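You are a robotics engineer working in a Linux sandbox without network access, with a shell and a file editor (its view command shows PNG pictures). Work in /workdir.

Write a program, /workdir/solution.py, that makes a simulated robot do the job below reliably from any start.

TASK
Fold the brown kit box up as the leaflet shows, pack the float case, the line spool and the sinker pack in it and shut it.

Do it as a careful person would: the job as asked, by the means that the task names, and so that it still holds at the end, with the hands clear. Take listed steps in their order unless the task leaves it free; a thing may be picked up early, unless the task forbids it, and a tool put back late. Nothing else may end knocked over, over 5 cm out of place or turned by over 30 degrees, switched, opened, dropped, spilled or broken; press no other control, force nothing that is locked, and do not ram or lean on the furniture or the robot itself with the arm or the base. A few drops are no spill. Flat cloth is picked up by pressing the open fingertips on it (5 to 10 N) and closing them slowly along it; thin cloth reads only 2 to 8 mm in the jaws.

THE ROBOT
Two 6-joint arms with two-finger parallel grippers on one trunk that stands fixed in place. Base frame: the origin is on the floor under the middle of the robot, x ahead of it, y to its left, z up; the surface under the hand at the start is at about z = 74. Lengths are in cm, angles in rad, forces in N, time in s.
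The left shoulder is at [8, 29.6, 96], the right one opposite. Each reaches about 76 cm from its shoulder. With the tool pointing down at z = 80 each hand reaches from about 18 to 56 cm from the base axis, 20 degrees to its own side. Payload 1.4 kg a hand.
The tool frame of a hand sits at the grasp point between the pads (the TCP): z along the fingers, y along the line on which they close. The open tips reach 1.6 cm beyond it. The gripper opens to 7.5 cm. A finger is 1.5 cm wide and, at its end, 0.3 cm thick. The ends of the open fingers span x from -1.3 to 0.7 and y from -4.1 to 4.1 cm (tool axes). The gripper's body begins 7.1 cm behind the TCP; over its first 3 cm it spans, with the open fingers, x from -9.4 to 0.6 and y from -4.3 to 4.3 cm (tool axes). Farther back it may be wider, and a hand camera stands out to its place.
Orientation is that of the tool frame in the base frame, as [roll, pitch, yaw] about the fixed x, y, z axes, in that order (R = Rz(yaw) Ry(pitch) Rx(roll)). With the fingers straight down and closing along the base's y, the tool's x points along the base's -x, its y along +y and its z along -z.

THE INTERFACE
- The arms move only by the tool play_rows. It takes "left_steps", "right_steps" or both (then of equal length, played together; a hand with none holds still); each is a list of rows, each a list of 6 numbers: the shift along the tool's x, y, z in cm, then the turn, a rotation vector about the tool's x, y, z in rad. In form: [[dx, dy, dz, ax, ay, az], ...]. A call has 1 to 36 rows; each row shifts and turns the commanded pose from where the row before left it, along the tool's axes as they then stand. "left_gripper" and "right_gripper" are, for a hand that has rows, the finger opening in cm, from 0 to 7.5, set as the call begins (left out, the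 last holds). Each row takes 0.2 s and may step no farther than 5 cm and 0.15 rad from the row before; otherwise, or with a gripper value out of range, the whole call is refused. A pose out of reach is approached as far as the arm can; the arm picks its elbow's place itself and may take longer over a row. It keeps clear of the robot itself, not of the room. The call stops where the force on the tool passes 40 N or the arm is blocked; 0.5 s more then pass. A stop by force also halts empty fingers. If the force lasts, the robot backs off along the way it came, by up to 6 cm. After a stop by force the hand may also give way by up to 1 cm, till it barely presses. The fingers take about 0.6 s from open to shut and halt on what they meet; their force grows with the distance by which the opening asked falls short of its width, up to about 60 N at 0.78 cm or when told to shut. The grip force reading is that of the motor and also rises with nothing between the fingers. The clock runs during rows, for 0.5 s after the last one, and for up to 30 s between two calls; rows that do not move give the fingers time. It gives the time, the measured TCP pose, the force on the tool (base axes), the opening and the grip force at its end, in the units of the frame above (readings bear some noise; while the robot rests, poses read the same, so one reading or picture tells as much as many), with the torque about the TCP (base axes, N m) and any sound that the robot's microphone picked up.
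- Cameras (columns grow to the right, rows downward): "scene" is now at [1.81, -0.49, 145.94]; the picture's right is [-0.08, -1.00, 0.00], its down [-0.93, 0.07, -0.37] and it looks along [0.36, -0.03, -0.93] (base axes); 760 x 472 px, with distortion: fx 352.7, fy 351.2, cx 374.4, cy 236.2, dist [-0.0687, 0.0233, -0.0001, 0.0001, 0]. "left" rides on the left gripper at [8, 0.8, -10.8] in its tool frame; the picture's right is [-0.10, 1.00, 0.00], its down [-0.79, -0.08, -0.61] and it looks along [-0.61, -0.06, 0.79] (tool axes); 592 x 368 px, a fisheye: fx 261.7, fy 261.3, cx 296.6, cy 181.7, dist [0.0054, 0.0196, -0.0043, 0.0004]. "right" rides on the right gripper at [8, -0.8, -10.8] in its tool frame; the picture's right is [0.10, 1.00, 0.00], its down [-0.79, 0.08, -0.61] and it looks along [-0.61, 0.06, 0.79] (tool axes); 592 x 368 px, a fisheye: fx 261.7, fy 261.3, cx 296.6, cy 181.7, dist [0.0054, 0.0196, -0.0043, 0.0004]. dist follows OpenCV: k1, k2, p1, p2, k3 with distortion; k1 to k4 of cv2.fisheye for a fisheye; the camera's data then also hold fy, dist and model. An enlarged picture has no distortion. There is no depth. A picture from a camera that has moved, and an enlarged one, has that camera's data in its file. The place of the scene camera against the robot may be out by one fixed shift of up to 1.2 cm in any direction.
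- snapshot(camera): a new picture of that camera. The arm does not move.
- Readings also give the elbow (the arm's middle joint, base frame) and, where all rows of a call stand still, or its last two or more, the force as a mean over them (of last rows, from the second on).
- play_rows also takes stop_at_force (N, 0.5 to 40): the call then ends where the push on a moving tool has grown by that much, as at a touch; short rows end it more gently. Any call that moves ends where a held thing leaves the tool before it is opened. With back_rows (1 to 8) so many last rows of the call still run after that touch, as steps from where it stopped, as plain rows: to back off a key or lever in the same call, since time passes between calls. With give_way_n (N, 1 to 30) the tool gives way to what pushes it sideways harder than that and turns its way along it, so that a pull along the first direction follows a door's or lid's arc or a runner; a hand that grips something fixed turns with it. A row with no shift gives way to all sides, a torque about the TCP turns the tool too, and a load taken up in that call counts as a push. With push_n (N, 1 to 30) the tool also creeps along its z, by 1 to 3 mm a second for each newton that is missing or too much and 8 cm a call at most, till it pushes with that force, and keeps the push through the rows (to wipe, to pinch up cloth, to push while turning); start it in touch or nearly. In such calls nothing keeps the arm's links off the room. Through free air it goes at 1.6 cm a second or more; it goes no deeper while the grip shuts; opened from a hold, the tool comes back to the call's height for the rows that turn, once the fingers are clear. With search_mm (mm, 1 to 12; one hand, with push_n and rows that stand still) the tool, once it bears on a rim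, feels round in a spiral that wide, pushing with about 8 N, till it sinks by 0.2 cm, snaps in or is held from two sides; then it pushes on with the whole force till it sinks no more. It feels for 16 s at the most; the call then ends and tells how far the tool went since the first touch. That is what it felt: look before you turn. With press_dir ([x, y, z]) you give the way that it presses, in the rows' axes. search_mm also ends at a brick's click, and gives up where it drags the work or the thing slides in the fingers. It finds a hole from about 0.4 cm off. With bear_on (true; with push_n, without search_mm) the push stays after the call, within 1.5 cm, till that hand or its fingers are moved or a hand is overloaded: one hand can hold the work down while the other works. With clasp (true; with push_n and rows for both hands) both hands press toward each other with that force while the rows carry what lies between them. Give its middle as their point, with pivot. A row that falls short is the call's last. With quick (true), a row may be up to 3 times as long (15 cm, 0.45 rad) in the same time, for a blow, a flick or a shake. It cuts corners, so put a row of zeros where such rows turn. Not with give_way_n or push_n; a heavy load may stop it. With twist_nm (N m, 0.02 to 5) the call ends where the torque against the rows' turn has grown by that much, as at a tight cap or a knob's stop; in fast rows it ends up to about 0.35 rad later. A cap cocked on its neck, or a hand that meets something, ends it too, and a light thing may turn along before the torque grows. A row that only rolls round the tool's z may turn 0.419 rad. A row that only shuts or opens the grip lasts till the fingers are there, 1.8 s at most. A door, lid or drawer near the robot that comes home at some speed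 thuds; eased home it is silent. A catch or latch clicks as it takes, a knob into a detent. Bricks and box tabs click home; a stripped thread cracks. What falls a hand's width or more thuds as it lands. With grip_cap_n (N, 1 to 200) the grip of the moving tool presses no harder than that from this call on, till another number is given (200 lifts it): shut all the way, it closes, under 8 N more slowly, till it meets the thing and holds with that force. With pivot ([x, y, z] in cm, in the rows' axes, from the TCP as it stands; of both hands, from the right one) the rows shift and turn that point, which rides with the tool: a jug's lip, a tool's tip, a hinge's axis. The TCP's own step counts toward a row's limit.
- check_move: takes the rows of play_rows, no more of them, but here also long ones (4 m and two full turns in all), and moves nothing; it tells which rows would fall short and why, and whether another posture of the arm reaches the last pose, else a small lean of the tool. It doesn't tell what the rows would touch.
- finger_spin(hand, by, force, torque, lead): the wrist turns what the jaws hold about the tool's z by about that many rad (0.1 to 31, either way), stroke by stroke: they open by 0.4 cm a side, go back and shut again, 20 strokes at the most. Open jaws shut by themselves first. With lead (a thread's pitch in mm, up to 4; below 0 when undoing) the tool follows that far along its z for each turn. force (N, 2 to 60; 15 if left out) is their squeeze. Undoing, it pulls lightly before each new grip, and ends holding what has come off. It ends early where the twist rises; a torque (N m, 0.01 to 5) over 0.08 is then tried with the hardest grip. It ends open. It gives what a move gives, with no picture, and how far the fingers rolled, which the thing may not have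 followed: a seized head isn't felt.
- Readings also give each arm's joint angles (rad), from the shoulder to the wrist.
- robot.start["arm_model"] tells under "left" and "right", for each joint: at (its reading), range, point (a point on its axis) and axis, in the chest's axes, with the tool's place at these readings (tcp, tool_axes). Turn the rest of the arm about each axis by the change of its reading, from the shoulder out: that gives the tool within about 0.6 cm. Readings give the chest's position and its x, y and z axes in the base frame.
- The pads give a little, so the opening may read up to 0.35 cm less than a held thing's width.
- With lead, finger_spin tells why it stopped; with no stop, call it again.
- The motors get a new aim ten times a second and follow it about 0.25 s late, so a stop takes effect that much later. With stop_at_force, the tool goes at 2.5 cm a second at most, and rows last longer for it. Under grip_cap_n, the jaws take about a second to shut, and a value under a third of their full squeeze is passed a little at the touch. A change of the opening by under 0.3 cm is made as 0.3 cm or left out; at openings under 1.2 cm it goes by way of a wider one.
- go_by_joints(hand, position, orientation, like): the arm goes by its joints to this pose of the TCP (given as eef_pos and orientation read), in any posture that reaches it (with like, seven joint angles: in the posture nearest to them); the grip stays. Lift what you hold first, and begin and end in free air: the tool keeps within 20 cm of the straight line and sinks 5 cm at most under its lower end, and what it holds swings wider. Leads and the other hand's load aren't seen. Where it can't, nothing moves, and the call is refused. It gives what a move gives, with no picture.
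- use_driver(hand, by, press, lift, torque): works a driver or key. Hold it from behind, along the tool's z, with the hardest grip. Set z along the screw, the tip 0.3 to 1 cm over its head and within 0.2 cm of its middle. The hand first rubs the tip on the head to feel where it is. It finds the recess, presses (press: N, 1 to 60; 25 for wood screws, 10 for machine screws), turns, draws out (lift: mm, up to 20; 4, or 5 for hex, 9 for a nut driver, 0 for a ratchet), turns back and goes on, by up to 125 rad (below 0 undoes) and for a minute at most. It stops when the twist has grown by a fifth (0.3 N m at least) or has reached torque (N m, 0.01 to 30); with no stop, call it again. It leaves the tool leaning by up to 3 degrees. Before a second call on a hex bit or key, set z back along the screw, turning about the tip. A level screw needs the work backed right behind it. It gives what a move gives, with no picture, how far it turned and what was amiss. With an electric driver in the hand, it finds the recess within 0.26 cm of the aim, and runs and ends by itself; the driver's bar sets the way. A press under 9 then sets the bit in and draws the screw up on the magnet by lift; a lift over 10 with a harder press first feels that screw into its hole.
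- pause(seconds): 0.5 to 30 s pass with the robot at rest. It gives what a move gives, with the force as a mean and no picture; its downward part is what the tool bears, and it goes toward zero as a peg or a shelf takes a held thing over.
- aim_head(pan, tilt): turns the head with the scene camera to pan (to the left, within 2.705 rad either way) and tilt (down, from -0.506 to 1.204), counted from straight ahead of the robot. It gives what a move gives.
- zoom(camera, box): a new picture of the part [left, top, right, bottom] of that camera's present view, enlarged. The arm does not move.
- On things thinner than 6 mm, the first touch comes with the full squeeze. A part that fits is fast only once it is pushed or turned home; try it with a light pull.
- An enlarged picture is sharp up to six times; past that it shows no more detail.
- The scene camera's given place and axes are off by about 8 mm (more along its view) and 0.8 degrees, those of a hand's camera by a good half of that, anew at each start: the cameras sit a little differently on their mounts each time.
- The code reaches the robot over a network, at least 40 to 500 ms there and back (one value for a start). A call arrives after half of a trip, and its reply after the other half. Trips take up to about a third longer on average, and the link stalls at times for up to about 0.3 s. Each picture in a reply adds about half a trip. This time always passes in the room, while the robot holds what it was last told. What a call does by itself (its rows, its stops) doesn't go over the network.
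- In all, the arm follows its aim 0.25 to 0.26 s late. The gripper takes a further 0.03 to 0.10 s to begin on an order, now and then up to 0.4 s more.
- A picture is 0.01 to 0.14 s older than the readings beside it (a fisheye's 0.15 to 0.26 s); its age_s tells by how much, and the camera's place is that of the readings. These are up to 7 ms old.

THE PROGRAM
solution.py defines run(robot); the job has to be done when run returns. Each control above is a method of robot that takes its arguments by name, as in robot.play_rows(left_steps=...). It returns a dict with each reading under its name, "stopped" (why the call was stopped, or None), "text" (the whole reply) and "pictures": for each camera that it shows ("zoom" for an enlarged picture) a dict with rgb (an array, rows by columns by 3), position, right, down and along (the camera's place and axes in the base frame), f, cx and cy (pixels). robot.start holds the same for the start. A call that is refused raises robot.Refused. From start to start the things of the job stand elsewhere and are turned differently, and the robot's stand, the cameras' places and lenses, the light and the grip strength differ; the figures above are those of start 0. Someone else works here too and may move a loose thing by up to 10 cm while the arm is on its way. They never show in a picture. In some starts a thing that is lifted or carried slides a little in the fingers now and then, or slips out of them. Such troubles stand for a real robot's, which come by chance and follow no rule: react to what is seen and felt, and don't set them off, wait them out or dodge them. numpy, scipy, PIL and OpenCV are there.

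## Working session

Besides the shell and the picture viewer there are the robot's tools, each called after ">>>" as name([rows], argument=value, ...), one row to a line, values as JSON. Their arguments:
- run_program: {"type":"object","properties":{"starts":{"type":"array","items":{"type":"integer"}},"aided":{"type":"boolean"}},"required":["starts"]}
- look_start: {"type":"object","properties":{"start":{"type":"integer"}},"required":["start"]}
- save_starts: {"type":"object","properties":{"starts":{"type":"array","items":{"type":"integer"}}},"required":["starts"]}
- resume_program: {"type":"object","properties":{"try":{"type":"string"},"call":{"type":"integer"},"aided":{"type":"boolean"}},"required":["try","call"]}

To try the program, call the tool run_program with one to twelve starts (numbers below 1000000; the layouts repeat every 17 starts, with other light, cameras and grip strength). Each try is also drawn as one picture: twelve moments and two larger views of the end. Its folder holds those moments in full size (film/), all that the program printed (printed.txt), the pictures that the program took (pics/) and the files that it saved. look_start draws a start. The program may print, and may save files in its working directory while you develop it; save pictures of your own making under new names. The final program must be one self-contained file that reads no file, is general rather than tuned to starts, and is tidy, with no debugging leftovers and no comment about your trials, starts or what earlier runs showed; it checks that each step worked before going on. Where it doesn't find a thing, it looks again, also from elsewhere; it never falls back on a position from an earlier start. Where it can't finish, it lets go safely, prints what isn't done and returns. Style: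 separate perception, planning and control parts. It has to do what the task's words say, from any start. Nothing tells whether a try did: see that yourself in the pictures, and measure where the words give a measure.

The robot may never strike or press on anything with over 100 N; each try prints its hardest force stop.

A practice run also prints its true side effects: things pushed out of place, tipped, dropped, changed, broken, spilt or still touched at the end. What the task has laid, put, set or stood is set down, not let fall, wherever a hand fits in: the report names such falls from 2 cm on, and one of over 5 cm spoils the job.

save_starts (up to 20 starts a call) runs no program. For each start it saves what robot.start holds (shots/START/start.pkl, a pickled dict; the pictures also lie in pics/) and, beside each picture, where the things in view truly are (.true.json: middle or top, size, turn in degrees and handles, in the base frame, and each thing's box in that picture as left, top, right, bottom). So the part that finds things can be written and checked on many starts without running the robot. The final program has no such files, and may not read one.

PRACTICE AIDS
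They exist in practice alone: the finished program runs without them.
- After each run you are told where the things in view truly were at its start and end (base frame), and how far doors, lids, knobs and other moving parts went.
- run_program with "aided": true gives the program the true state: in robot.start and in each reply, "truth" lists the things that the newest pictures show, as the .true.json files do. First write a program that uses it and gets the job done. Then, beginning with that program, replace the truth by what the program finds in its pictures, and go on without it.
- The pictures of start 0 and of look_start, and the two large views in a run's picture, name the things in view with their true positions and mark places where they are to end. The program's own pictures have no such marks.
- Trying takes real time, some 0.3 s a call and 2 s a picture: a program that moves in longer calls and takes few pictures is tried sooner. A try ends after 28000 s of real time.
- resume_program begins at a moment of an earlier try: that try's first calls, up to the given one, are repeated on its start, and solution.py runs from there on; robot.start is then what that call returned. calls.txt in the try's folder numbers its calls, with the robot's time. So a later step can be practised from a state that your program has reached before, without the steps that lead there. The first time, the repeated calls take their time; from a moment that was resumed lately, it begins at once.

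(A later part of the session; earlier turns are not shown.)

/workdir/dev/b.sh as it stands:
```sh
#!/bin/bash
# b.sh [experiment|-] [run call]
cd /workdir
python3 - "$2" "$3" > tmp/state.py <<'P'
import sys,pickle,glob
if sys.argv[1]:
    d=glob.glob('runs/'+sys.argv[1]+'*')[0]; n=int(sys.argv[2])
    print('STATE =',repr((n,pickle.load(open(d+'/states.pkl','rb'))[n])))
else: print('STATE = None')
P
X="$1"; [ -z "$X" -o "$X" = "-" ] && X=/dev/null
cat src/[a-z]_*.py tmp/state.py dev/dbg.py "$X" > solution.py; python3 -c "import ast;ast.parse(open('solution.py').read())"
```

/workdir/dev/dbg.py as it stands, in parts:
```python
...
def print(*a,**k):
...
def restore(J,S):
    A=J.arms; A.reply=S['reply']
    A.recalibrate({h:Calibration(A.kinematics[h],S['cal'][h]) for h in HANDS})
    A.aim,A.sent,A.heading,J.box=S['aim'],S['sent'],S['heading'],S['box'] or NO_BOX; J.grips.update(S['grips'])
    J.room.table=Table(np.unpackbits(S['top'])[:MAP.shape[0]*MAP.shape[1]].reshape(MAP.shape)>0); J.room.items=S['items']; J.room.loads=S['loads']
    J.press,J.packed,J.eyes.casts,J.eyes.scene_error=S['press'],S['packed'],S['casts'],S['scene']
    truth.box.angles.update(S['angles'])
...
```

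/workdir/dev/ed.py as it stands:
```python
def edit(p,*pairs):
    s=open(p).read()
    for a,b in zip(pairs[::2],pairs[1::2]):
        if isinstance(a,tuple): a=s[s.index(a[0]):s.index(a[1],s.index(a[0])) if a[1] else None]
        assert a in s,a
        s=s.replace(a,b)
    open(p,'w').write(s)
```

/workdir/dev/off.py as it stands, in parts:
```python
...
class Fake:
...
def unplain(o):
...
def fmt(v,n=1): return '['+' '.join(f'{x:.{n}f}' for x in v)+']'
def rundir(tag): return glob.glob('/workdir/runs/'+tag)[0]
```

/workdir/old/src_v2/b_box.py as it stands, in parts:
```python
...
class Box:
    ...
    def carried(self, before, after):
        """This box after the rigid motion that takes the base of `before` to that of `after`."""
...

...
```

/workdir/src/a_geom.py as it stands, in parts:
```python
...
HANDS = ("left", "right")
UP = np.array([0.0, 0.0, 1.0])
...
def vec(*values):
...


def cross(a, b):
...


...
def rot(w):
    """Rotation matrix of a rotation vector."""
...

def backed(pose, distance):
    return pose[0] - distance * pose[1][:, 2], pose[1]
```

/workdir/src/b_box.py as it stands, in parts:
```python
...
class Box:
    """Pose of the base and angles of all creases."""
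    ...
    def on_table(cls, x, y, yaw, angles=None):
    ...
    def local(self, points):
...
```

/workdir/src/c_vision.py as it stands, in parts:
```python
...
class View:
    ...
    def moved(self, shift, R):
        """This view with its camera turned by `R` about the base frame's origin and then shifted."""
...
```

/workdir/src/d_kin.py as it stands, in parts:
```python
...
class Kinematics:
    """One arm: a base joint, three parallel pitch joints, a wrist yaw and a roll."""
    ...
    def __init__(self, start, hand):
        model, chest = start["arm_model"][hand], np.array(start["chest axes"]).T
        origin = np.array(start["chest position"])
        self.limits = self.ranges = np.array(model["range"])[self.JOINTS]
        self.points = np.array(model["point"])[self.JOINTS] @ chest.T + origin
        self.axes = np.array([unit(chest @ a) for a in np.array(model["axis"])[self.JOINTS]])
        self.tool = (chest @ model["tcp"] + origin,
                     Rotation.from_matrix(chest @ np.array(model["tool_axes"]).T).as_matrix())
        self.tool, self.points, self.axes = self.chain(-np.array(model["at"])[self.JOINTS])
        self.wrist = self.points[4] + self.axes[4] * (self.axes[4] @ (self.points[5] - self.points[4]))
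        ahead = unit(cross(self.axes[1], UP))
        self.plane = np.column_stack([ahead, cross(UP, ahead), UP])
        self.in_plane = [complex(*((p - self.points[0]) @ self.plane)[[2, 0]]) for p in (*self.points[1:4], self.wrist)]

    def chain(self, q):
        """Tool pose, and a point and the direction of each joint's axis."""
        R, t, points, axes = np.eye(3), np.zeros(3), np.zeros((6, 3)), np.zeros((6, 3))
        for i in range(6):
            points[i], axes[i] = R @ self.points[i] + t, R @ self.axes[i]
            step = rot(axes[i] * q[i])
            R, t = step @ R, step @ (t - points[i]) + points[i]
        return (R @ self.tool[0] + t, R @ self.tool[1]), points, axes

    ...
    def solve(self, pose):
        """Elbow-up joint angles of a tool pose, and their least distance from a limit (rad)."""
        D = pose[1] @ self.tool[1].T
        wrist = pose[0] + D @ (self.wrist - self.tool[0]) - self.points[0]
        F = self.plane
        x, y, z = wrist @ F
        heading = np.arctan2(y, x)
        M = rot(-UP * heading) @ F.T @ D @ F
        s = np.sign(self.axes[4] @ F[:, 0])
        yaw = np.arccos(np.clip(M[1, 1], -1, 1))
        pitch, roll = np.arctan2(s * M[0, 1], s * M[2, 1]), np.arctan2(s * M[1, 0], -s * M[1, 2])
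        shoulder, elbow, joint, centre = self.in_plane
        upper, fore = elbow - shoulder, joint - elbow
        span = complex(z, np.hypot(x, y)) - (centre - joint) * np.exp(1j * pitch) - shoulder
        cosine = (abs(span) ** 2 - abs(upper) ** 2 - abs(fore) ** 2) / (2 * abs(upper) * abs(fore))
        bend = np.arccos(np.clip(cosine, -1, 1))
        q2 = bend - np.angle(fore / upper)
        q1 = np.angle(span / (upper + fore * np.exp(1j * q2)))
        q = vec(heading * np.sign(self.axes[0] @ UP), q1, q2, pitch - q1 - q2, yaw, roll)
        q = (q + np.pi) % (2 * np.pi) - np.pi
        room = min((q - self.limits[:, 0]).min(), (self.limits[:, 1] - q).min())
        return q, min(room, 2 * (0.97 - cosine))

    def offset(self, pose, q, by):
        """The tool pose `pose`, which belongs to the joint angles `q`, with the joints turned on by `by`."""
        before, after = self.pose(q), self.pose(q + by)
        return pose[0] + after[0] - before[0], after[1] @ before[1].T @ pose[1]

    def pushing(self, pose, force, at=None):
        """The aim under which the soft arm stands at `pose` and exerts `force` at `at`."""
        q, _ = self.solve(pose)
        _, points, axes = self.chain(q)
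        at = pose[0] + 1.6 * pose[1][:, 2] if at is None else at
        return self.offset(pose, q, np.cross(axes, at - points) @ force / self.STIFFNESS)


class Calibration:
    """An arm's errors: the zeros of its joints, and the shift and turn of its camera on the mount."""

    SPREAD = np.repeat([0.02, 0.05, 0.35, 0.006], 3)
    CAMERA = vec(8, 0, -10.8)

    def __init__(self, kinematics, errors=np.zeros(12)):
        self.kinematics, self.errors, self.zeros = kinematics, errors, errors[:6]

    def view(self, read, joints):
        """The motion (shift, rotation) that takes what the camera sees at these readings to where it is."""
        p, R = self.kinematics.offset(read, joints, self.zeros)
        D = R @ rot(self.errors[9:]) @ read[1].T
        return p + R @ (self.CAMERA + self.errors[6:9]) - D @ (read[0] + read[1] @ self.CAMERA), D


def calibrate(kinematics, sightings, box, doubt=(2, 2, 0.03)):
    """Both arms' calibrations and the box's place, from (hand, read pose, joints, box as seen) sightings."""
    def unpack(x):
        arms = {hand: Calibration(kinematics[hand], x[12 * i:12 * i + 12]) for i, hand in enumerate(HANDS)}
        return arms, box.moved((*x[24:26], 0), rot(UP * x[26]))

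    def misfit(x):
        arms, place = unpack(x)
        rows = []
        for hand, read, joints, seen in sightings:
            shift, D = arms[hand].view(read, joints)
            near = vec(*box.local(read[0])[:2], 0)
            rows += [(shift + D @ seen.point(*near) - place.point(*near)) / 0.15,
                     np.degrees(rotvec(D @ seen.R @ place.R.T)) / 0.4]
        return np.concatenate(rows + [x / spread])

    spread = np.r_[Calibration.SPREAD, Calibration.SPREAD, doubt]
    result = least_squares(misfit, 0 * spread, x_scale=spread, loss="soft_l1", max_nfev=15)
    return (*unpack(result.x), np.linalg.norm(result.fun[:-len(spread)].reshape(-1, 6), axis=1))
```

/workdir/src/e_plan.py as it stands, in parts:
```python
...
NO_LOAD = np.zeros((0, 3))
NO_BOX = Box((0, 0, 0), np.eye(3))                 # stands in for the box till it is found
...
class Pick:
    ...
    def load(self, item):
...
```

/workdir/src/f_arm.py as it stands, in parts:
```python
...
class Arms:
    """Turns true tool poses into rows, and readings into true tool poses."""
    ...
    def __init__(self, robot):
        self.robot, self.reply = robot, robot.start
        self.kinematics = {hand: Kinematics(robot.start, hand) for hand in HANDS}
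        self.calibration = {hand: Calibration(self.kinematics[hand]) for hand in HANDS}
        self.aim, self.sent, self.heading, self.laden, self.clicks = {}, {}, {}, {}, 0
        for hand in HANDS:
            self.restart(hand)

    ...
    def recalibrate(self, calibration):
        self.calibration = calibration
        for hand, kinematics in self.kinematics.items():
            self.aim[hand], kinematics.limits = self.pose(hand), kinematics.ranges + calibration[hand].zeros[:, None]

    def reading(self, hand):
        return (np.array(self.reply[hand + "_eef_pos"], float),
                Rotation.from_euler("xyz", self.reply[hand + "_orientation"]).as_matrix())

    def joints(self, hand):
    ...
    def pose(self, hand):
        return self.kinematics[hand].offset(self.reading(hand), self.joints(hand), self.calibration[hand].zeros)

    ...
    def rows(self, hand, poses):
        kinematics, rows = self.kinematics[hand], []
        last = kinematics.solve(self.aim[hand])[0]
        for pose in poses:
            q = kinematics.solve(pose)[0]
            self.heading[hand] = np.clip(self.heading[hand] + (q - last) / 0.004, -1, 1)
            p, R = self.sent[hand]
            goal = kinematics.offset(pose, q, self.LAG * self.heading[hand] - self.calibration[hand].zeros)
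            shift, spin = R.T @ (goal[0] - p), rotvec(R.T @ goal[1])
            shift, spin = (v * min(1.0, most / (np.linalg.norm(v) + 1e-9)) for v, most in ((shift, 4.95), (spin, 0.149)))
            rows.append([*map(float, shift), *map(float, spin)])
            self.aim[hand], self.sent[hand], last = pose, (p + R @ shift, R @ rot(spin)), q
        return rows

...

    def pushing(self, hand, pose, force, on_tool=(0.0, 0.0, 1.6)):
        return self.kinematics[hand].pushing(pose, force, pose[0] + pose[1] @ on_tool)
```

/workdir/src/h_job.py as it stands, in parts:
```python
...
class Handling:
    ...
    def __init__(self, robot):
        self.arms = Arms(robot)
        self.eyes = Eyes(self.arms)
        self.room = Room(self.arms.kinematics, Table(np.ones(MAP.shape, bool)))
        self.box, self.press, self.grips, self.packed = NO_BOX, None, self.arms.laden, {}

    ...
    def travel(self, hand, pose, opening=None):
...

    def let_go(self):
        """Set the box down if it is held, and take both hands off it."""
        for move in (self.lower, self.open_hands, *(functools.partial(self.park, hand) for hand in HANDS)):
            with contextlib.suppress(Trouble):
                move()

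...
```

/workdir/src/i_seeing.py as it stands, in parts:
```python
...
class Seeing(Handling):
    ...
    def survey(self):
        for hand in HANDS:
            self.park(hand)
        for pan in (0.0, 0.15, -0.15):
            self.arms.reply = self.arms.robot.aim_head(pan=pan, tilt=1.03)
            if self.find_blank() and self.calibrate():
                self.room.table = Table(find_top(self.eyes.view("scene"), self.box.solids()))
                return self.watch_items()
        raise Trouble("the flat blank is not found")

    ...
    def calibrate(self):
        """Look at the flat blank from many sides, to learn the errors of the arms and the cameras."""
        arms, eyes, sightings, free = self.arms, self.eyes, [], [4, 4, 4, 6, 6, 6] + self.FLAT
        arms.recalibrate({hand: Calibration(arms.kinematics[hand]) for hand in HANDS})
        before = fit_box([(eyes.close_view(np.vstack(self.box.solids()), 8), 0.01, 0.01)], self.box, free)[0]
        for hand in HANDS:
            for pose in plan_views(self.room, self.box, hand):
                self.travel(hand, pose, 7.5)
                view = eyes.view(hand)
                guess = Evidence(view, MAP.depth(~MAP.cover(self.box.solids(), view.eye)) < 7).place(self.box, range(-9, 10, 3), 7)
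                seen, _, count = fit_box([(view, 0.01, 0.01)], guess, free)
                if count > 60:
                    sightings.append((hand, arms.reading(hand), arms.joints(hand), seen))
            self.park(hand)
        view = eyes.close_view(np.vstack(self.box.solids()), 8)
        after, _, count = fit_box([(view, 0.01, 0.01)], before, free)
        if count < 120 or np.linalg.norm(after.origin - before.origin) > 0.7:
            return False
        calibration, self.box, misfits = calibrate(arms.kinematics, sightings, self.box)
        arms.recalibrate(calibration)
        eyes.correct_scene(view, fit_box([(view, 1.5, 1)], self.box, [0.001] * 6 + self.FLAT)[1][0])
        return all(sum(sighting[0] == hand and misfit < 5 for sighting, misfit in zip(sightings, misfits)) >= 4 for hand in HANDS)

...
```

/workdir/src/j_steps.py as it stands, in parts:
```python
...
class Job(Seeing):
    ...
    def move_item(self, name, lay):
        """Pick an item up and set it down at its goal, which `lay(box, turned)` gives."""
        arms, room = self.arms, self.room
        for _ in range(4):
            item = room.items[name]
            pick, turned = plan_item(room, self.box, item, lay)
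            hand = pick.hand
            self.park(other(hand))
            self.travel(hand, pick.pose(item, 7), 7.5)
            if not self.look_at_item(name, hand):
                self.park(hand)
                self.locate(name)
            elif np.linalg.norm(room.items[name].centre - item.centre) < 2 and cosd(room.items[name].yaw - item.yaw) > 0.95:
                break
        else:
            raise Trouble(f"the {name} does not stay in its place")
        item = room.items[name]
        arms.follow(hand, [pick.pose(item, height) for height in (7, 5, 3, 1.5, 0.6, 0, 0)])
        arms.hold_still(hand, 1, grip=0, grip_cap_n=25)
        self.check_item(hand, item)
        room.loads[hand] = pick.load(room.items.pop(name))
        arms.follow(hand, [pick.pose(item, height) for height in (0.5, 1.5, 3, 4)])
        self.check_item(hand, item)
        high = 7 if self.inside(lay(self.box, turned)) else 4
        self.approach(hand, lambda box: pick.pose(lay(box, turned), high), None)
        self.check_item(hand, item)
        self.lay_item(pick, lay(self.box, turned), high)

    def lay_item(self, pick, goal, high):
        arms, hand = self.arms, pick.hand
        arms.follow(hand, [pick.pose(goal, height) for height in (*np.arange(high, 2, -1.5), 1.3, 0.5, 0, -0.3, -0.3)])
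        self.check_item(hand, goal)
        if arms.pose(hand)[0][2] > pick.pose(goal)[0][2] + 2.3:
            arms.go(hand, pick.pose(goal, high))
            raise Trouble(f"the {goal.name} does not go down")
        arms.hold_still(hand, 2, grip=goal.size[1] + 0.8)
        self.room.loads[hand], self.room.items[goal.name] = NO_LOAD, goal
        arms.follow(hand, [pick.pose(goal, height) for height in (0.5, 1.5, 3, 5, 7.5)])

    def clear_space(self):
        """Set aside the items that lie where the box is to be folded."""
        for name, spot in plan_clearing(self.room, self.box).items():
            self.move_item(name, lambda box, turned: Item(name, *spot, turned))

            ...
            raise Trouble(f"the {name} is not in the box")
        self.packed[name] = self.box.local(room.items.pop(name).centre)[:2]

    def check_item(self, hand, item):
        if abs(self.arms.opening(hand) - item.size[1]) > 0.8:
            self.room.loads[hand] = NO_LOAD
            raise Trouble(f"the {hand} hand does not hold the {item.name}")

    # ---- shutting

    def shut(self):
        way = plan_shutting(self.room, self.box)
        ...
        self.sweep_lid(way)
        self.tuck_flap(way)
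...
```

```bash
cd /workdir; python3 - <<'P'
exec(open('dev/ed.py').read())
edit('src/a_geom.py','def backed(pose','''def carried(pose, before, after):
    """A pose, changed as much as `after` differs from `before`."""
    return pose[0] + after[0] - before[0], after[1] @ before[1].T @ pose[1]


def backed(pose''')
edit('src/d_kin.py',
'        self.limits = self.ranges = np.array(model["range"])[self.JOINTS]\n','        self.limits, self.mount = np.array(model["range"])[self.JOINTS], (np.zeros(3), np.eye(3))\n',
'        R, t, points, axes = np.eye(3), np.zeros(3), np.zeros((6, 3)), np.zeros((6, 3))','        (t, R), points, axes = self.mount, np.zeros((6, 3)), np.zeros((6, 3))',
'''        D = pose[1] @ self.tool[1].T
        wrist = pose[0] + D @''','''        D = self.mount[1].T @ pose[1] @ self.tool[1].T
        wrist = (pose[0] - self.mount[0]) @ self.mount[1] + D @''',
('    def offset(self','    def pushing'),'',
'''        _, points, axes = self.chain(q)
''','''        before, points, axes = self.chain(q)
''',
'self.offset(pose, q, np.cross(axes, at - points) @ force / self.STIFFNESS)','carried(pose, before, self.pose(q + np.cross(axes, at - points) @ force / self.STIFFNESS))',
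('class Calibration:','    def misfit(x)'),'''class Calibration:
    """An arm's errors: the zeros of its joints, the shift and turn of its camera, and the shift and tilt of its mount.

    The mount's shift is counted from that with which the tool's place reads right in the middle of its range."""

    SPREAD = np.repeat([0.005, 0.012, 0.05, 0.35, 0.006, 0.25, 0.012], [1, 2, 3, 3, 3, 3, 2])
    CAMERA, MIDDLE = vec(8, 0, -10.8), vec(0, 0.6, 1.6, 0.94, 1.57, 0)

    def __init__(self, model, errors=0 * SPREAD):
        self.model, self.errors, self.zeros, self.arm = model, errors, errors[:6], copy.copy(model)
        tilt = rot((*errors[15:], 0))
        self.arm.mount = model.pose(self.MIDDLE)[0] + errors[12:15] - tilt @ model.pose(self.MIDDLE + self.zeros)[0], tilt
        self.arm.limits = model.limits + self.zeros[:, None]

    def true(self, read, joints):
        return carried(read, self.model.pose(joints), self.arm.pose(joints + self.zeros))

    def read(self, pose, q, ahead):
        """What a true pose with the true joint angles `q` reads as, with the joints turned on by `ahead`."""
        return carried(pose, self.arm.pose(q), self.model.pose(q - self.zeros + ahead))

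    def view(self, read, joints):
        """The motion (shift, rotation) that takes what the camera sees at these readings to where it is."""
        p, R = self.true(read, joints)
        D = R @ rot(self.errors[9:12]) @ read[1].T
        return p + R @ (self.CAMERA + self.errors[6:9]) - D @ (read[0] + read[1] @ self.CAMERA), D


def calibrate(models, sightings, box, doubt=(1, 1, 0.015)):
    """Both arms' calibrations and the box's place, from (hand, read pose, joints, box as seen) sightings."""
    def unpack(x):
        arms = {hand: Calibration(models[hand], errors) for hand, errors in zip(HANDS, x[:-3].reshape(2, -1))}
        return arms, box.moved((*x[-3:-1], 0), rot(UP * x[-1]))

''')
edit('src/f_arm.py',
('        self.kinematics = {hand: Kin','        self.aim, self'),'''        self.models = {hand: Kinematics(robot.start, hand) for hand in HANDS}
        self.kinematics, self.calibration = dict(self.models), {hand: Calibration(self.models[hand]) for hand in HANDS}
''',
('        for hand, kinematics in self.kinematics.items():','\n    def reading'),'''        for hand in HANDS:
            self.aim[hand], self.kinematics[hand] = self.pose(hand), calibration[hand].arm
''',
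'self.kinematics[hand].offset(self.reading(hand), self.joints(hand), self.calibration[hand].zeros)','self.calibration[hand].true(self.reading(hand), self.joints(hand))',
'kinematics.offset(pose, q, self.LAG * self.heading[hand] - self.calibration[hand].zeros)','self.calibration[hand].read(pose, q, self.LAG * self.heading[hand])')
edit('src/i_seeing.py','Calibration(arms.kinematics[hand])','Calibration(arms.models[hand])','calibrate(arms.kinematics,','calibrate(arms.models,')
edit('dev/dbg.py','Calibration(A.kinematics[h]','Calibration(A.models[h]')
P
grep -n "offset(\|\.ranges" src/*.py
cat > dev/t30.py <<'E'
exec(open('/workdir/dev/off.py').read())
for n in (0,3,8,15):
    S,box,t=unplain(pickle.load(open(rundir(f'053_start{n}')+'/cal.pkl','rb'))); K=Arms(Fake(n)).kinematics; t=Box.on_table(*t.origin[:2],t.yaw)
    t0=time.time(); c,p,m=calibrate(K,S,box)
    print(n,fmt(t.local(p.origin)),round((p.yaw-t.yaw+180)%360-180,1),*[fmt(np.degrees(c[h].zeros))+fmt(c[h].errors[12:15])+fmt(np.degrees(c[h].errors[15:])) for h in HANDS],round((m**2).sum()),round(time.time()-t0,1))
    q=S[0][2]; P=c['left'].true(S[0][1],q); qq=c['left'].arm.solve(P)[0]; print(fmt(c['left'].read(P,qq,0)[0]-S[0][1][0],3))
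E
python3 dev/t30.py
```

```text
0 [-0.1 -0.1 0.0] -0.0 [-0.1 0.1 0.5 3.2 -1.8 -0.7][0.1 0.2 -0.1][0.3 -0.5] [-0.0 0.4 -0.1 -5.7 0.0 -0.8][-0.0 -0.2 -0.0][-0.5 -0.6] 16 1.1
[0.001 0.001 0.001]
3 [0.1 -0.1 0.0] -0.0 [-0.0 0.5 1.0 -0.8 0.0 -1.8][-0.1 0.1 -0.0][0.5 -0.9] [-0.1 -0.1 0.9 -0.0 -0.7 -3.8][0.1 -0.1 -0.1][-0.3 -0.4] 20 1.2
[-0.000 0.001 0.001]
8 [-0.1 -0.1 0.0] -0.2 [-0.3 0.5 -0.1 -0.1 -3.1 3.0][0.2 0.1 -0.1][0.5 -1.0] [0.0 0.4 0.2 -4.4 1.1 -1.1][-0.1 -0.1 -0.1][-0.1 -0.9] 26 1.2
[0.000 -0.001 -0.000]
15 [0.2 -0.1 0.0] -0.1 [0.3 -0.2 0.8 2.8 2.6 1.8][-0.3 0.0 -0.0][0.3 -0.7] [-0.0 0.6 0.5 1.1 -0.5 1.5][0.3 -0.0 -0.2][-0.2 -0.5] 20 1.5
[0.000 0.001 -0.000]
```

```bash
cd /workdir; python3 - <<'P'
exec(open('dev/ed.py').read())
s=open('src/j_steps.py').read()
lay=s[s.index('    def lay_item'):s.index('    def clear_space')]
chk=s[s.index('    def check_item'):s.index('    # ---- shutting')]
edit('src/j_steps.py',lay,'',chk,'',
'''        self.check_item(hand, item)
        room.loads[hand] = pick.load(room.items.pop(name))
''','''        self.check_item(hand, item)
        self.cargo, room.loads[hand] = (pick, item), pick.load(room.items.pop(name))
''')
lay=lay.replace('self.room.loads[hand], self.room.items[goal.name] = NO_LOAD, goal','self.cargo, self.room.loads[hand], self.room.items[goal.name] = None, NO_LOAD, goal')
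chk=chk.replace('self.room.loads[hand] = NO_LOAD','self.cargo, self.room.loads[hand] = None, NO_LOAD')
edit('src/h_job.py','''    def let_go(self):
        """Set the box down if it is held, and take both hands off it."""
        for move in (self.lower,''','    # ---- carrying items\n\n'+chk+lay+'''    # ---- letting go

    def put_back(self):
        if self.cargo:
            pick, item = self.cargo
            self.check_item(pick.hand, item)
            self.travel(pick.hand, pick.pose(item, 4))
            self.lay_item(pick, item, 4)

    def let_go(self):
        """Set down what is held, and take both hands away."""
        for move in (self.put_back, self.lower,''',
'self.box, self.press, self.grips, self.packed = NO_BOX, None, self.arms.laden, {}','self.box, self.press, self.cargo, self.grips, self.packed = NO_BOX, None, None, self.arms.laden, {}')
P
dev/b.sh
```

```text
(no output)
```

>>> run_program(starts=[3,0,8,15], aided=true)

```text
start 3: the program ran to its end; ended at 272 s after 158 calls; force stops 0; side effects: none; picture: runs/054_start3/film.png
truly, at the start (base frame, cm): brown kit box middle [42.4, -0.3, 74.1], turned 169.0 degrees; float case middle [44.1, 27.2, 74.9], turned 6.0 degrees; brown kit box inside top [42.4, -0.4, 74.3], turned 169.0 degrees; line spool middle [57.7, 24.4, 74.8], turned -103.0 degrees; sinker pack middle [47.7, -41.4, 74.9], turned -96.0 degrees; brown kit box right back ear middle [29.3, -8.5, 74.1], turned to 0.0 degrees (shut 90.0, open 0.0); brown kit box back wall middle [40.3, -10.8, 74.1], turned to -0.0 degrees (shut 90.0, open 0.0); brown kit box right lid wing middle [28.2, -19.1, 74.1], turned to 0.0 degrees (shut 90.0, open 0.0); brown kit box right side middle [31.4, 2.0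, 74.1], turned to 0.0 degrees (shut 90.0, open 0.0); brown kit box lid middle [38.2, -20.8, 74.1], turned to 0.0 degrees (shut 90.0, open 0.0); brown kit box left back ear middle [51.3, -13.0, 74.1], turned to 0.0 degrees (shut 90.0, open 0.0); brown kit box left lid wing middle [48.1, -23.1, 74.1], turned to 0.0 degrees (shut 90.0, open 0.0); brown kit box lid flap middle [36.3, -30.3, 74.1], turned to 0.0 degrees (shut 90.0, open 0.0); brown kit box left side middle [53.4, -2.5, 74.1], turned to 0.0 degrees (shut 90.0, open 0.0); brown kit box right front ear middle [33.6, 12.5, 74.1], turned to -0.0 degrees (shut 90.0, open 0.0); brown kit box front wall middle [44.5, 10.2, 74.1], turned to -0.0 degrees (shut 90.0, open 0.0)
truly, at the end (base frame, cm): brown kit box middle [39.1, 1.9, 74.2], turned -165.0 degrees; float case middle [44.1, 27.2, 74.9], turned 6.0 degrees; brown kit box inside top [39.1, 1.8, 74.4], turned -165.0 degrees; line spool middle [57.7, 24.4, 74.8], turned -103.0 degrees; sinker pack middle [47.7, -41.4, 74.9], turned -96.0 degrees; brown kit box lid flap middle [46.7, -27.2, 77.9], turned to 21.0 degrees (shut 90.0, open 0.0); brown kit box lid middle [44.4, -18.2, 75.5], turned to 11.8 degrees (shut 90.0, open 0.0); brown kit box right lid wing middle [34.6, -21.1, 75.6], turned to 1.4 degrees (shut 90.0, open 0.0); brown kit box left lid wing middle [54.3, -15.9, 75.6], turned to -0.0 degrees (shut 90.0, open 0.0); brown kit box back wall middle [41.8, -8.4, 74.2], turned to -2.2 degrees (shut 90.0, open 0.0); brown kit box right back ear middle [32.9, -10.7, 76.8], turned to -1.4 degrees (shut 90.0, open 0.0); brown kit box left back ear middle [50.4, -6.1, 76.9], turned to -1.0 degrees (shut 90.0, open 0.0); teal t-shirt middle [72.9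, -46.9, 77.8], its own corners (two of the hem, then the upper outer ends) [[82.6, -43.7, 74.7], [73.3, -43.4, 74.5], [66.0, -39.7, 74.8], [76.3, -56.4, 74.5]], the middle of its top edge [63.4, -50.9, 75.5], 23% lying open; brown kit box right side middle [30.3, -0.4, 76.8], turned to 80.7 degrees (shut 90.0, open 0.0); brown kit box left side middle [47.7, 4.2, 76.8], turned to 83.9 degrees (shut 90.0, open 0.0); white laundry tub middle [72.7, -48.0, 78.2], turned -90.0 degrees
truly, parts that move: brown kit box right back ear turns from 90 (shut) to 0 (open) degrees: 0 at the start, -6.8 to 0 on the way, -1.4 at the end; brown kit box back wall turns from 90 (shut) to 0 (open) degrees: -0 at the start, -2.4 to 2.4 on the way, -2.2 at the end; brown kit box right lid wing turns from 90 (shut) to 0 (open) degrees: 0 at the start, 0 to 9.1 on the way, 1.4 at the end; brown kit box right side turns from 90 (shut) to 0 (open) degrees: 0 at the start, 0 to 139.1 on the way, 80.7 at the end; brown kit box lid turns from 90 (shut) to 0 (open) degrees: 0 at the start, 0 to 49.2 on the way, 11.8 at the end; brown kit box left back ear turns from 90 (shut) to 0 (open) degrees: 0 at the start, -12.9 to 1 on the way, -1 at the end; brown kit box left lid wing turns from 90 (shut) to 0 (open) degrees: 0 at the start, 0 to 0 on the way, -0 at the end; brown kit box lid flap turns from 90 (shut) to 0 (open) degrees: 0 at the start, 0 to 41.1 on the way, 21 at the end

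start 0: the program ran to its end; ended at 866 s after 467 calls; force stops 0; side effects: none; picture: runs/054_start0/film.png
truly, at the start (base frame, cm): brown kit box middle [31.6, 10.2, 74.1], turned -153.0 degrees; float case middle [36.0, 37.2, 74.9], turned -15.0 degrees; brown kit box inside top [31.7, 10.1, 74.3], turned -153.0 degrees; line spool middle [48.9, 38.9, 74.8], turned -88.0 degrees; sinker pack middle [33.6, -32.0, 74.9], turned -76.0 degrees; brown kit box right back ear middle [26.4, -4.3, 74.1], turned to 0.0 degrees (shut 90.0, open 0.0); brown kit box right side middle [21.6, 5.2, 74.1], turned to -0.0 degrees (shut 90.0, open 0.0); brown kit box back wall middle [36.4, 0.6, 74.1], turned to -0.0 degrees (shut 90.0, open 0.0); brown kit box right lid wing middle [32.1, -13.3, 74.1], turned to 0.0 degrees (shut 90.0, open 0.0); brown kit box left front ear middle [36.9, 24.9, 74.1], turned to -0.0 degrees (shut 90.0, open 0.0); brown kit box wall top middle [25.6, 22.4, 74.1], turned to -0.0 degrees (shut 90.0, open 0.0); brown kit box front wall middle [26.8, 19.8, 74.1], turned to -0.0 degrees (shut 90.0, open 0.0); brown kit box inner wall middle [24.3, 24.9, 74.1], turned to -0.0 degrees (shut 90.0, open 0.0); brown kit box lid middle [41.0, -8.5, 74.1], turned to 0.0 degrees (shut 90.0, open 0.0); brown kit box left side middle [41.7, 15.2, 74.1], turned to 0.0 degrees (shut 90.0, open 0.0); brown kit box right front ear middle [16.8, 14.8, 74.1], turned to -0.0 degrees (shut 90.0, open 0.0)
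truly, at the end (base frame, cm): brown kit box middle [38.8, 2.9, 74.1], turned -180.0 degrees; float case middle [38.5, -0.6, 75.2], turned 0.0 degrees; brown kit box inside top [38.8, 2.8, 74.3], turned -180.0 degrees; line spool middle [48.9, 38.9, 74.8], turned -88.0 degrees; sinker pack middle [33.6, -32.0, 74.9], turned -76.0 degrees; brown kit box lid flap middle [38.9, -18.7, 90.1], turned to 69.8 degrees (shut 90.0, open 0.0); brown kit box right lid wing middle [30.6, -13.4, 84.1], turned to 87.5 degrees (shut 90.0, open 0.0); brown kit box lid middle [38.9, -14.7, 82.5], turned to 18.1 degrees (shut 90.0, open 0.0); yellow core pin middle [36.0, -70.9, 75.5], turned -90.0 degrees; brown kit box left lid wing middle [47.1, -13.4, 84.1], turned to 87.5 degrees (shut 90.0, open 0.0); brown kit box wall top middle [38.8, 10.8, 79.3], turned to 79.8 degrees (shut 90.0, open 0.0); brown kit box front wall middle [38.8, 11.1, 76.7], turned to 89.5 degrees (shut 90.0, open 0.0); brown kit box inner wall middle [38.8, 10.4, 76.9], turned to 99.3 degrees (shut 90.0, open 0.0); blue core pin middle [36.0, -75.3, 75.5], turned -90.0 degrees; brown kit box right back ear middle [33.0, -4.8, 76.8], turned to 92.0 degrees (shut 90.0, open 0.0); brown kit box back wall middle [38.8, -7.4, 75.5], turned to 30.6 degrees (shut 90.0, open 0.0)
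truly, parts that move: brown kit box right back ear turns from 90 (shut) to 0 (open) degrees: 0 at the start, -6.7 to 155.9 on the way, 92 at the end; brown kit box right side turns from 90 (shut) to 0 (open) degrees: -0 at the start, -0 to 139.3 on the way, 88.9 at the end; brown kit box back wall turns from 90 (shut) to 0 (open) degrees: -0 at the start, -2.4 to 33.3 on the way, 30.6 at the end; brown kit box right lid wing turns from 90 (shut) to 0 (open) degrees: 0 at the start, 0 to 147.8 on the way, 87.5 at the end; brown kit box left front ear turns from 90 (shut) to 0 (open) degrees: -0 at the start, -10.4 to 142.9 on the way, 89.6 at the end; brown kit box wall top turns from 90 (shut) to 0 (open) degrees: -0 at the start, -0.1 to 97.7 on the way, 79.8 at the end; brown kit box front wall turns from 90 (shut) to 0 (open) degrees: -0 at the start, -1 to 90.5 on the way, 89.5 at the end; brown kit box inner wall turns from 90 (shut) to 0 (open) degrees: -0 at the start, -0.1 to 109 on the way, 99.3 at the end

start 8: the program ran to its end; ended at 651 s after 444 calls; force stops 1, the hardest at 40 N; side effects: none; picture: runs/054_start8/film.png
truly, at the start (base frame, cm): brown kit box middle [51.2, 12.1, 74.1], turned -168.0 degrees; float case middle [49.0, 35.9, 74.9], turned 14.0 degrees; brown kit box inside top [51.2, 12.0, 74.3], turned -168.0 degrees; line spool middle [61.7, 38.6, 74.8], turned -75.0 degrees; sinker pack middle [51.8, -31.8, 74.9], turned -78.0 degrees; brown kit box right back ear middle [42.4, -0.6, 74.1], turned to 0.0 degrees (shut 90.0, open 0.0); brown kit box right side middle [40.2, 9.9, 74.1], turned to 0.0 degrees (shut 90.0, open 0.0); brown kit box right lid wing middle [45.5, -10.7, 74.1], turned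 to 0.0 degrees (shut 90.0, open 0.0); brown kit box right front ear middle [38.1, 20.4, 74.1], turned to -0.0 degrees (shut 90.0, open 0.0); brown kit box back wall middle [53.3, 1.6, 74.1], turned to -0.0 degrees (shut 90.0, open 0.0); brown kit box lid middle [55.4, -8.4, 74.1], turned to 0.0 degrees (shut 90.0, open 0.0); brown kit box lid flap middle [57.4, -17.9, 74.1], turned to 0.0 degrees (shut 90.0, open 0.0); brown kit box front wall middle [49.0, 22.6, 74.1], turned to -0.0 degrees (shut 90.0, open 0.0); brown kit box wall top middle [48.5, 25.5, 74.1], turned to -0.0 degrees (shut 90.0, open 0.0); brown kit box inner wall middle [47.9, 28.3, 74.1], turned to -0.0 degrees (shut 90.0, open 0.0); brown kit box left back ear middle [64.3, 3.9, 74.1], turned to 0.0 degrees (shut 90.0, open 0.0)
truly, at the end (base frame, cm): brown kit box middle [36.1, 0.2, 74.2], turned -179.0 degrees; float case middle [49.0, 35.9, 74.9], turned 14.0 degrees; brown kit box inside top [36.1, 0.0, 74.3], turned -179.0 degrees; line spool middle [61.7, 38.6, 74.8], turned -75.0 degrees; sinker pack middle [51.8, -31.8, 74.9], turned -78.0 degrees; brown kit box lid flap middle [36.6, -29.7, 79.0], turned to 19.6 degrees (shut 90.0, open 0.0); brown kit box right lid wing middle [26.3, -21.0, 76.1], turned to 1.3 degrees (shut 90.0, open 0.0); brown kit box lid middle [36.4, -20.5, 76.0], turned to 13.8 degrees (shut 90.0, open 0.0); brown kit box left lid wing middle [46.6, -20.7, 76.1], turned to -0.0 degrees (shut 90.0, open 0.0); brown kit box wall top middle [35.9, 8.0, 79.3], turned to 74.5 degrees (shut 90.0, open 0.0); brown kit box right back ear middle [30.3, -7.7, 76.8], turned to 91.2 degrees (shut 90.0, open 0.0); brown kit box right front ear middle [30.2, 7.9, 76.8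], turned to 89.6 degrees (shut 90.0, open 0.0); brown kit box back wall middle [36.3, -10.6, 74.2], turned to -0.0 degrees (shut 90.0, open 0.0); brown kit box front wall middle [35.9, 8.3, 76.7], turned to 89.7 degrees (shut 90.0, open 0.0); brown kit box inner wall middle [35.9, 7.6, 76.9], turned to 104.4 degrees (shut 90.0, open 0.0); brown kit box left back ear middle [42.1, -7.7, 76.8], turned to 86.6 degrees (shut 90.0, open 0.0)
truly, parts that move: brown kit box right back ear turns from 90 (shut) to 0 (open) degrees: 0 at the start, -6.7 to 154.8 on the way, 91.2 at the end; brown kit box right side turns from 90 (shut) to 0 (open) degrees: 0 at the start, 0 to 139.2 on the way, 88.6 at the end; brown kit box right lid wing turns from 90 (shut) to 0 (open) degrees: 0 at the start, 0 to 5.8 on the way, 1.3 at the end; brown kit box right front ear turns from 90 (shut) to 0 (open) degrees: -0 at the start, -6.7 to 143.9 on the way, 89.6 at the end; brown kit box back wall turns from 90 (shut) to 0 (open) degrees: -0 at the start, -2 to 2 on the way, -0 at the end; brown kit box lid turns from 90 (shut) to 0 (open) degrees: 0 at the start, 0 to 47.8 on the way, 13.8 at the end; brown kit box lid flap turns from 90 (shut) to 0 (open) degrees: 0 at the start, 0 to 39.2 on the way, 19.6 at the end; brown kit box front wall turns from 90 (shut) to 0 (open) degrees: -0 at the start, -1.5 to 90.5 on the way, 89.7 at the end

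start 15: the program ran to its end; ended at 493 s after 278 calls; force stops 0; side effects: kit box front is still touched; kit box inner is still touched; kit box left dust is still touched; picture: runs/054_start15/film.png
truly, at the start (base frame, cm): brown kit box middle [45.2, -8.1, 74.1], turned -11.0 degrees; float case middle [40.7, 35.2, 74.9], turned -9.0 degrees; brown kit box inside top [45.3, -8.0, 74.3], turned -11.0 degrees; line spool middle [57.0, 37.2, 74.8], turned -108.0 degrees; sinker pack middle [45.0, -32.9, 74.9], turned -81.0 degrees; brown kit box left side middle [34.2, -6.0, 74.1], turned to -0.0 degrees (shut 90.0, open 0.0); brown kit box left lid wing middle [39.3, 14.7, 74.1], turned to 0.0 degrees (shut 90.0, open 0.0); brown kit box left front ear middle [32.2, -16.6, 74.1], turned to -0.0 degrees (shut 90.0, open 0.0); brown kit box left back ear middle [36.3, 4.5, 74.1], turned to 0.0 degrees (shut 90.0, open 0.0); brown kit box lid middle [49.2, 12.4, 74.1], turned to 0.0 degrees (shut 90.0, open 0.0); brown kit box front wall middle [43.2, -18.7, 74.1], turned to -0.0 degrees (shut 90.0, open 0.0); brown kit box lid flap middle [51.0, 22.0, 74.1], turned to 0.0 degrees (shut 90.0, open 0.0); brown kit box wall top middle [42.7, -21.5, 74.1], turned to -0.0 degrees (shut 90.0, open 0.0); brown kit box back wall middle [47.3, 2.4, 74.1], turned to -0.0 degrees (shut 90.0, open 0.0); brown kit box inner wall middle [42.1, -24.3, 74.1], turned to -0.0 degrees (shut 90.0, open 0.0); brown kit box right side middle [56.2, -10.3, 74.1], turned to -0.0 degrees (shut 90.0, open 0.0)
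truly, at the end (base frame, cm): brown kit box middle [24.7, -36.7, 94.0], turned -8.0 degrees; float case middle [40.7, 35.2, 74.9], turned -9.0 degrees; brown kit box inside top [24.7, -36.5, 94.1], turned -8.0 degrees; line spool middle [57.0, 37.2, 74.8], turned -108.0 degrees; sinker pack middle [45.0, -32.9, 74.9], turned -81.0 degrees; brown kit box front wall middle [22.9, -42.6, 100.0], turned to 88.6 degrees (shut 90.0, open 0.0); brown kit box inner wall middle [23.1, -40.9, 100.0], turned to 110.0 degrees (shut 90.0, open 0.0); brown kit box wall top middle [22.7, -41.1, 102.4], turned to 44.4 degrees (shut 90.0, open 0.0); brown kit box left front ear middle [17.3, -41.4, 99.1], turned to 89.5 degrees (shut 90.0, open 0.0); brown kit box right side middle [33.1, -36.7, 97.6], turned to 87.8 degrees (shut 90.0, open 0.0); brown kit box left side middle [15.9, -34.3, 94.9], turned to 87.8 degrees (shut 90.0, open 0.0); brown kit box left back ear middle [20.3, -27.9, 91.9], turned to 91.2 degrees (shut 90.0, open 0.0); brown kit box right back ear middle [32.1, -28.8, 93.4], turned to 74.5 degrees (shut 90.0, open 0.0); brown kit box back wall middle [26.8, -27.4, 89.1], turned to -2.0 degrees (shut 90.0, open 0.0); brown kit box lid middle [28.6, -17.9, 86.2], turned to 16.8 degrees (shut 90.0, open 0.0); brown kit box right lid wing middle [38.6, -19.0, 87.7], turned to -0.0 degrees (shut 90.0, open 0.0)
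truly, parts that move: brown kit box left side turns from 90 (shut) to 0 (open) degrees: -0 at the start, -0 to 139 on the way, 87.8 at the end; brown kit box left lid wing turns from 90 (shut) to 0 (open) degrees: 0 at the start, 0 to 10.8 on the way, 1.4 at the end; brown kit box left front ear turns from 90 (shut) to 0 (open) degrees: -0 at the start, -6.4 to 143.6 on the way, 89.5 at the end; brown kit box left back ear turns from 90 (shut) to 0 (open) degrees: 0 at the start, -6.6 to 155.1 on the way, 91.2 at the end; brown kit box lid turns from 90 (shut) to 0 (open) degrees: 0 at the start, 0 to 49.4 on the way, 16.8 at the end; brown kit box front wall turns from 90 (shut) to 0 (open) degrees: -0 at the start, -0.4 to 90.6 on the way, 88.6 at the end; brown kit box lid flap turns from 90 (shut) to 0 (open) degrees: 0 at the start, 0 to 39.5 on the way, 20.2 at the end; brown kit box wall top turns from 90 (shut) to 0 (open) degrees: -0 at the start, -0.1 to 60.6 on the way, 44.4 at the end
```

```bash
cd /workdir; for n in 3 0; do echo "--- $n"; grep -v '^  #' runs/054_start$n/log.txt | grep -v '^  item.*True' | sed 's/| prior.*//; s/^\(== [0-9]* [a-z +0-9-]* #[0-9]*\).*/\1/' | cut -c1-110 | tail -$([ $n = 3 ] && echo 22 || echo 75); done
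```

```text
--- 3
 look #65 mis0 err [0.1 -0.2 0.0][0 -0 -0]  
 look #75 mis0 err [0.0 0.1 0.1][-0 -0 -0]  
 look #87 mis0 err [0.0 -0.0 -0.0][0 0 0]  
== 3 fold side wall -1 #87
 look #95 mis0 err [0.2 0.0 0.2][0 0 0]  
 look #107 mis0 err [0.2 -0.0 0.0][0 -0 0]  
== 4 fold front ear+ #107
 look #112 mis0 err [0.1 0.1 0.1][0 -0 -0]  
== 5 fold front ear- #120
 look #125 mis0 err [0.1 0.0 0.2][1 0 0]  
== 6 set the box down #133
 look #139 mis9 err [0.1 -0.1 -0.1][-1 -0 0]  
== 7 fold back ear+ #139
trouble: no way to fold the back ears
 look #146 mis0 err [0.1 -0.1 -0.0][-1 0 0]  
trouble: no way to fold the back ears
 look #151 mis0 err [0.1 -0.0 -0.0][-1 0 0]  
trouble: no way to fold the back ears
 look #156 mis0 err [0.1 -0.1 -0.0][-1 0 0]  
trouble: no way to fold the back ears
not done: fold back ear+; fold back ear-; fold the front wall; lock the inner wall; fold the back wall; fold w
END 158 272s cpu 23 F=1 B=-2 L=12 fl=21 s+=81 w+=1 fe+=84 be+=-1 s-=84 fe-=85 be-=-1 B[39.1 1.9]195/1
--- 0
 look #78 mis0 err [-0.1 -0.1 -0.0][0 -0 0]  
 look #88 mis0 err [-0.1 -0.1 -0.0][0 0 -0] T-4 
 look #92 mis0 err [-0.1 -0.1 -0.0][0 0 -0] T-4 
 look #102 mis3 err [-0.1 -0.0 0.1][0 0 -0]  
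 look #114 mis0 err [-0.1 -0.1 -0.0][-0 1 0]  
== 3 fold side wall -1 #114
 look #120 mis0 err [-0.1 -0.0 0.1][0 0 0] T-4 
 look #132 mis3 err [-0.1 -0.1 0.0][-0 -0 -0]  
== 4 fold front ear+ #132
 look #138 mis0 err [-0.1 -0.1 0.1][0 -0 0]  
== 5 fold front ear- #146
 look #151 mis5 err [-0.2 -0.1 0.1][1 -0 -0]  
== 6 set the box down #159
 look #166 mis9 err [-0.1 -0.1 -0.0][-0 -0 -0] I+4 
== 7 fold back ear+ #166
 look #171 mis3 err [-0.1 -0.2 -0.0][-0 -0 -0] I+4 
 look #176 mis3 err [-0.0 -0.1 -0.0][0 -0 -0] I+4 
== 8 fold back ear- #182
 look #187 mis3 err [-0.1 -0.0 0.0][0 -0 -0] I+5 
== 9 fold the front wall #193
 look #201 mis2 err [0.0 -0.1 -0.1][-0 0 -0] I+4 
 look #211 mis3 err [-0.1 -0.1 -0.0][-0 0 -0]  
 look #220 mis3 err [-0.1 -0.1 -0.0][0 -0 -0] fl+4 fe--4 be-+6 
== 10 lock the inner wall #220
 look #223 mis0 err [-0.0 -0.0 -0.0][0 -0 -0] fl+5 fe--4 be-+6 
!! 239 left hand out of reach, approached as far as the arm can: row 2 (row 2: the arm would meet the robot's 
trouble: left hand out of reach
!! 243 left hand out of reach, approached as far as the arm can: row 1 (row 1: the arm would meet the robot's 
 look #248 mis0 err [-0.1 -0.1 -0.0][0 0 -0] T-22 I-66 fe+-5 fe--4 be-+6 
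 look #253 mis0 err [-0.1 -0.1 -0.0][0 -0 -0] T-21 I-66 fe+-5 fe--4 be-+6 
 look #258 mis0 err [-0.0 -0.2 -0.0][0 -0 -0] T-20 I-65 fe+-5 fe--4 be-+6 
== 11 fold the back wall #272
 look #277 mis0 err [-0.1 -0.1 -0.0][-0 0 -0] be-+6 
 look #288 mis0 err [-0.1 -0.1 0.0][0 0 0]  
== 12 fold wing+ #288
 look #294 mis0 err [-0.0 -0.1 -0.2][0 0 -0]  
 look #305 mis0 err [-0.1 -0.1 -0.0][0 -0 -0] fl+5 
== 13 fold wing- #305
 look #310 mis0 err [-0.0 -0.2 -0.1][-0 0 -0]  
 look #321 mis0 err [-0.0 -0.2 -0.1][0 0 -0]  
== 14 fold the flap #321
 look #327 mis0 err [-0.2 -0.1 0.0][-0 -0 0]  
 look #338 mis0 err [-0.2 0.0 -0.0][0 0 0]  
 look #341 mis0 err [-0.2 -0.0 -0.1][0 0 0]  
== 15 put the box ready for packing #341
 look #347 mis0 err [-0.1 -0.1 0.0][0 0 -0]  
== 16 pack the float case #347
 look #360 mis0 err [-0.2 -0.1 0.0][-0 0 0]  
== 17 pack the line spool #364
  item #366 line s 0.41 False true [48.9 38.9 74.8] -88.0
  item #371 line s 0.36 False true [48.9 38.9 74.8] -88.0
  item #376 line s 0.36 False true [48.9 38.9 74.8] -88.0
  item #381 line s 0.36 False true [48.9 38.9 74.8] -88.0
  item #386 line s 0.36 False true [48.9 38.9 74.8] -88.0
trouble: the line spool does not stay in its place
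 look #392 mis0 err [-0.1 -0.1 -0.0][-0 0 -0] fl-11 
  item #397 line s 0.36 False true [48.9 38.9 74.8] -88.0
  item #402 line s 0.35 False true [48.9 38.9 74.8] -88.0
  item #407 line s 0.36 False true [48.9 38.9 74.8] -88.0
  item #412 line s 0.37 False true [48.9 38.9 74.8] -88.0
trouble: the line spool does not stay in its place
 look #418 mis0 err [-0.1 -0.1 -0.0][-0 0 -0] fl-11 
  item #423 line s 0.36 False true [48.9 38.9 74.8] -88.0
  item #428 line s 0.36 False true [48.9 38.9 74.8] -88.0
  item #433 line s 0.36 False true [48.9 38.9 74.8] -88.0
  item #438 line s 0.36 False true [48.9 38.9 74.8] -88.0
trouble: the line spool does not stay in its place
 look #444 mis0 err [-0.1 -0.1 -0.0][-0 0 -0] fl-10 w+-4 
  item #449 line s 0.36 False true [48.9 38.9 74.8] -88.0
  item #454 line s 0.36 False true [48.9 38.9 74.8] -88.0
  item #459 line s 0.36 False true [48.9 38.9 74.8] -88.0
  item #464 line s 0.34 False true [48.9 38.9 74.8] -88.0
trouble: the line spool does not stay in its place
not done: pack the line spool; pack the sinker pack; shut the lid
END 467 865s cpu 34 F=90 T=80 I=99 B=31 L=18 fl=70 s+=89 w+=88 fe+=90 be+=92 s-=89 w-=88 fe-=90 be-=88 B[38.8 
```

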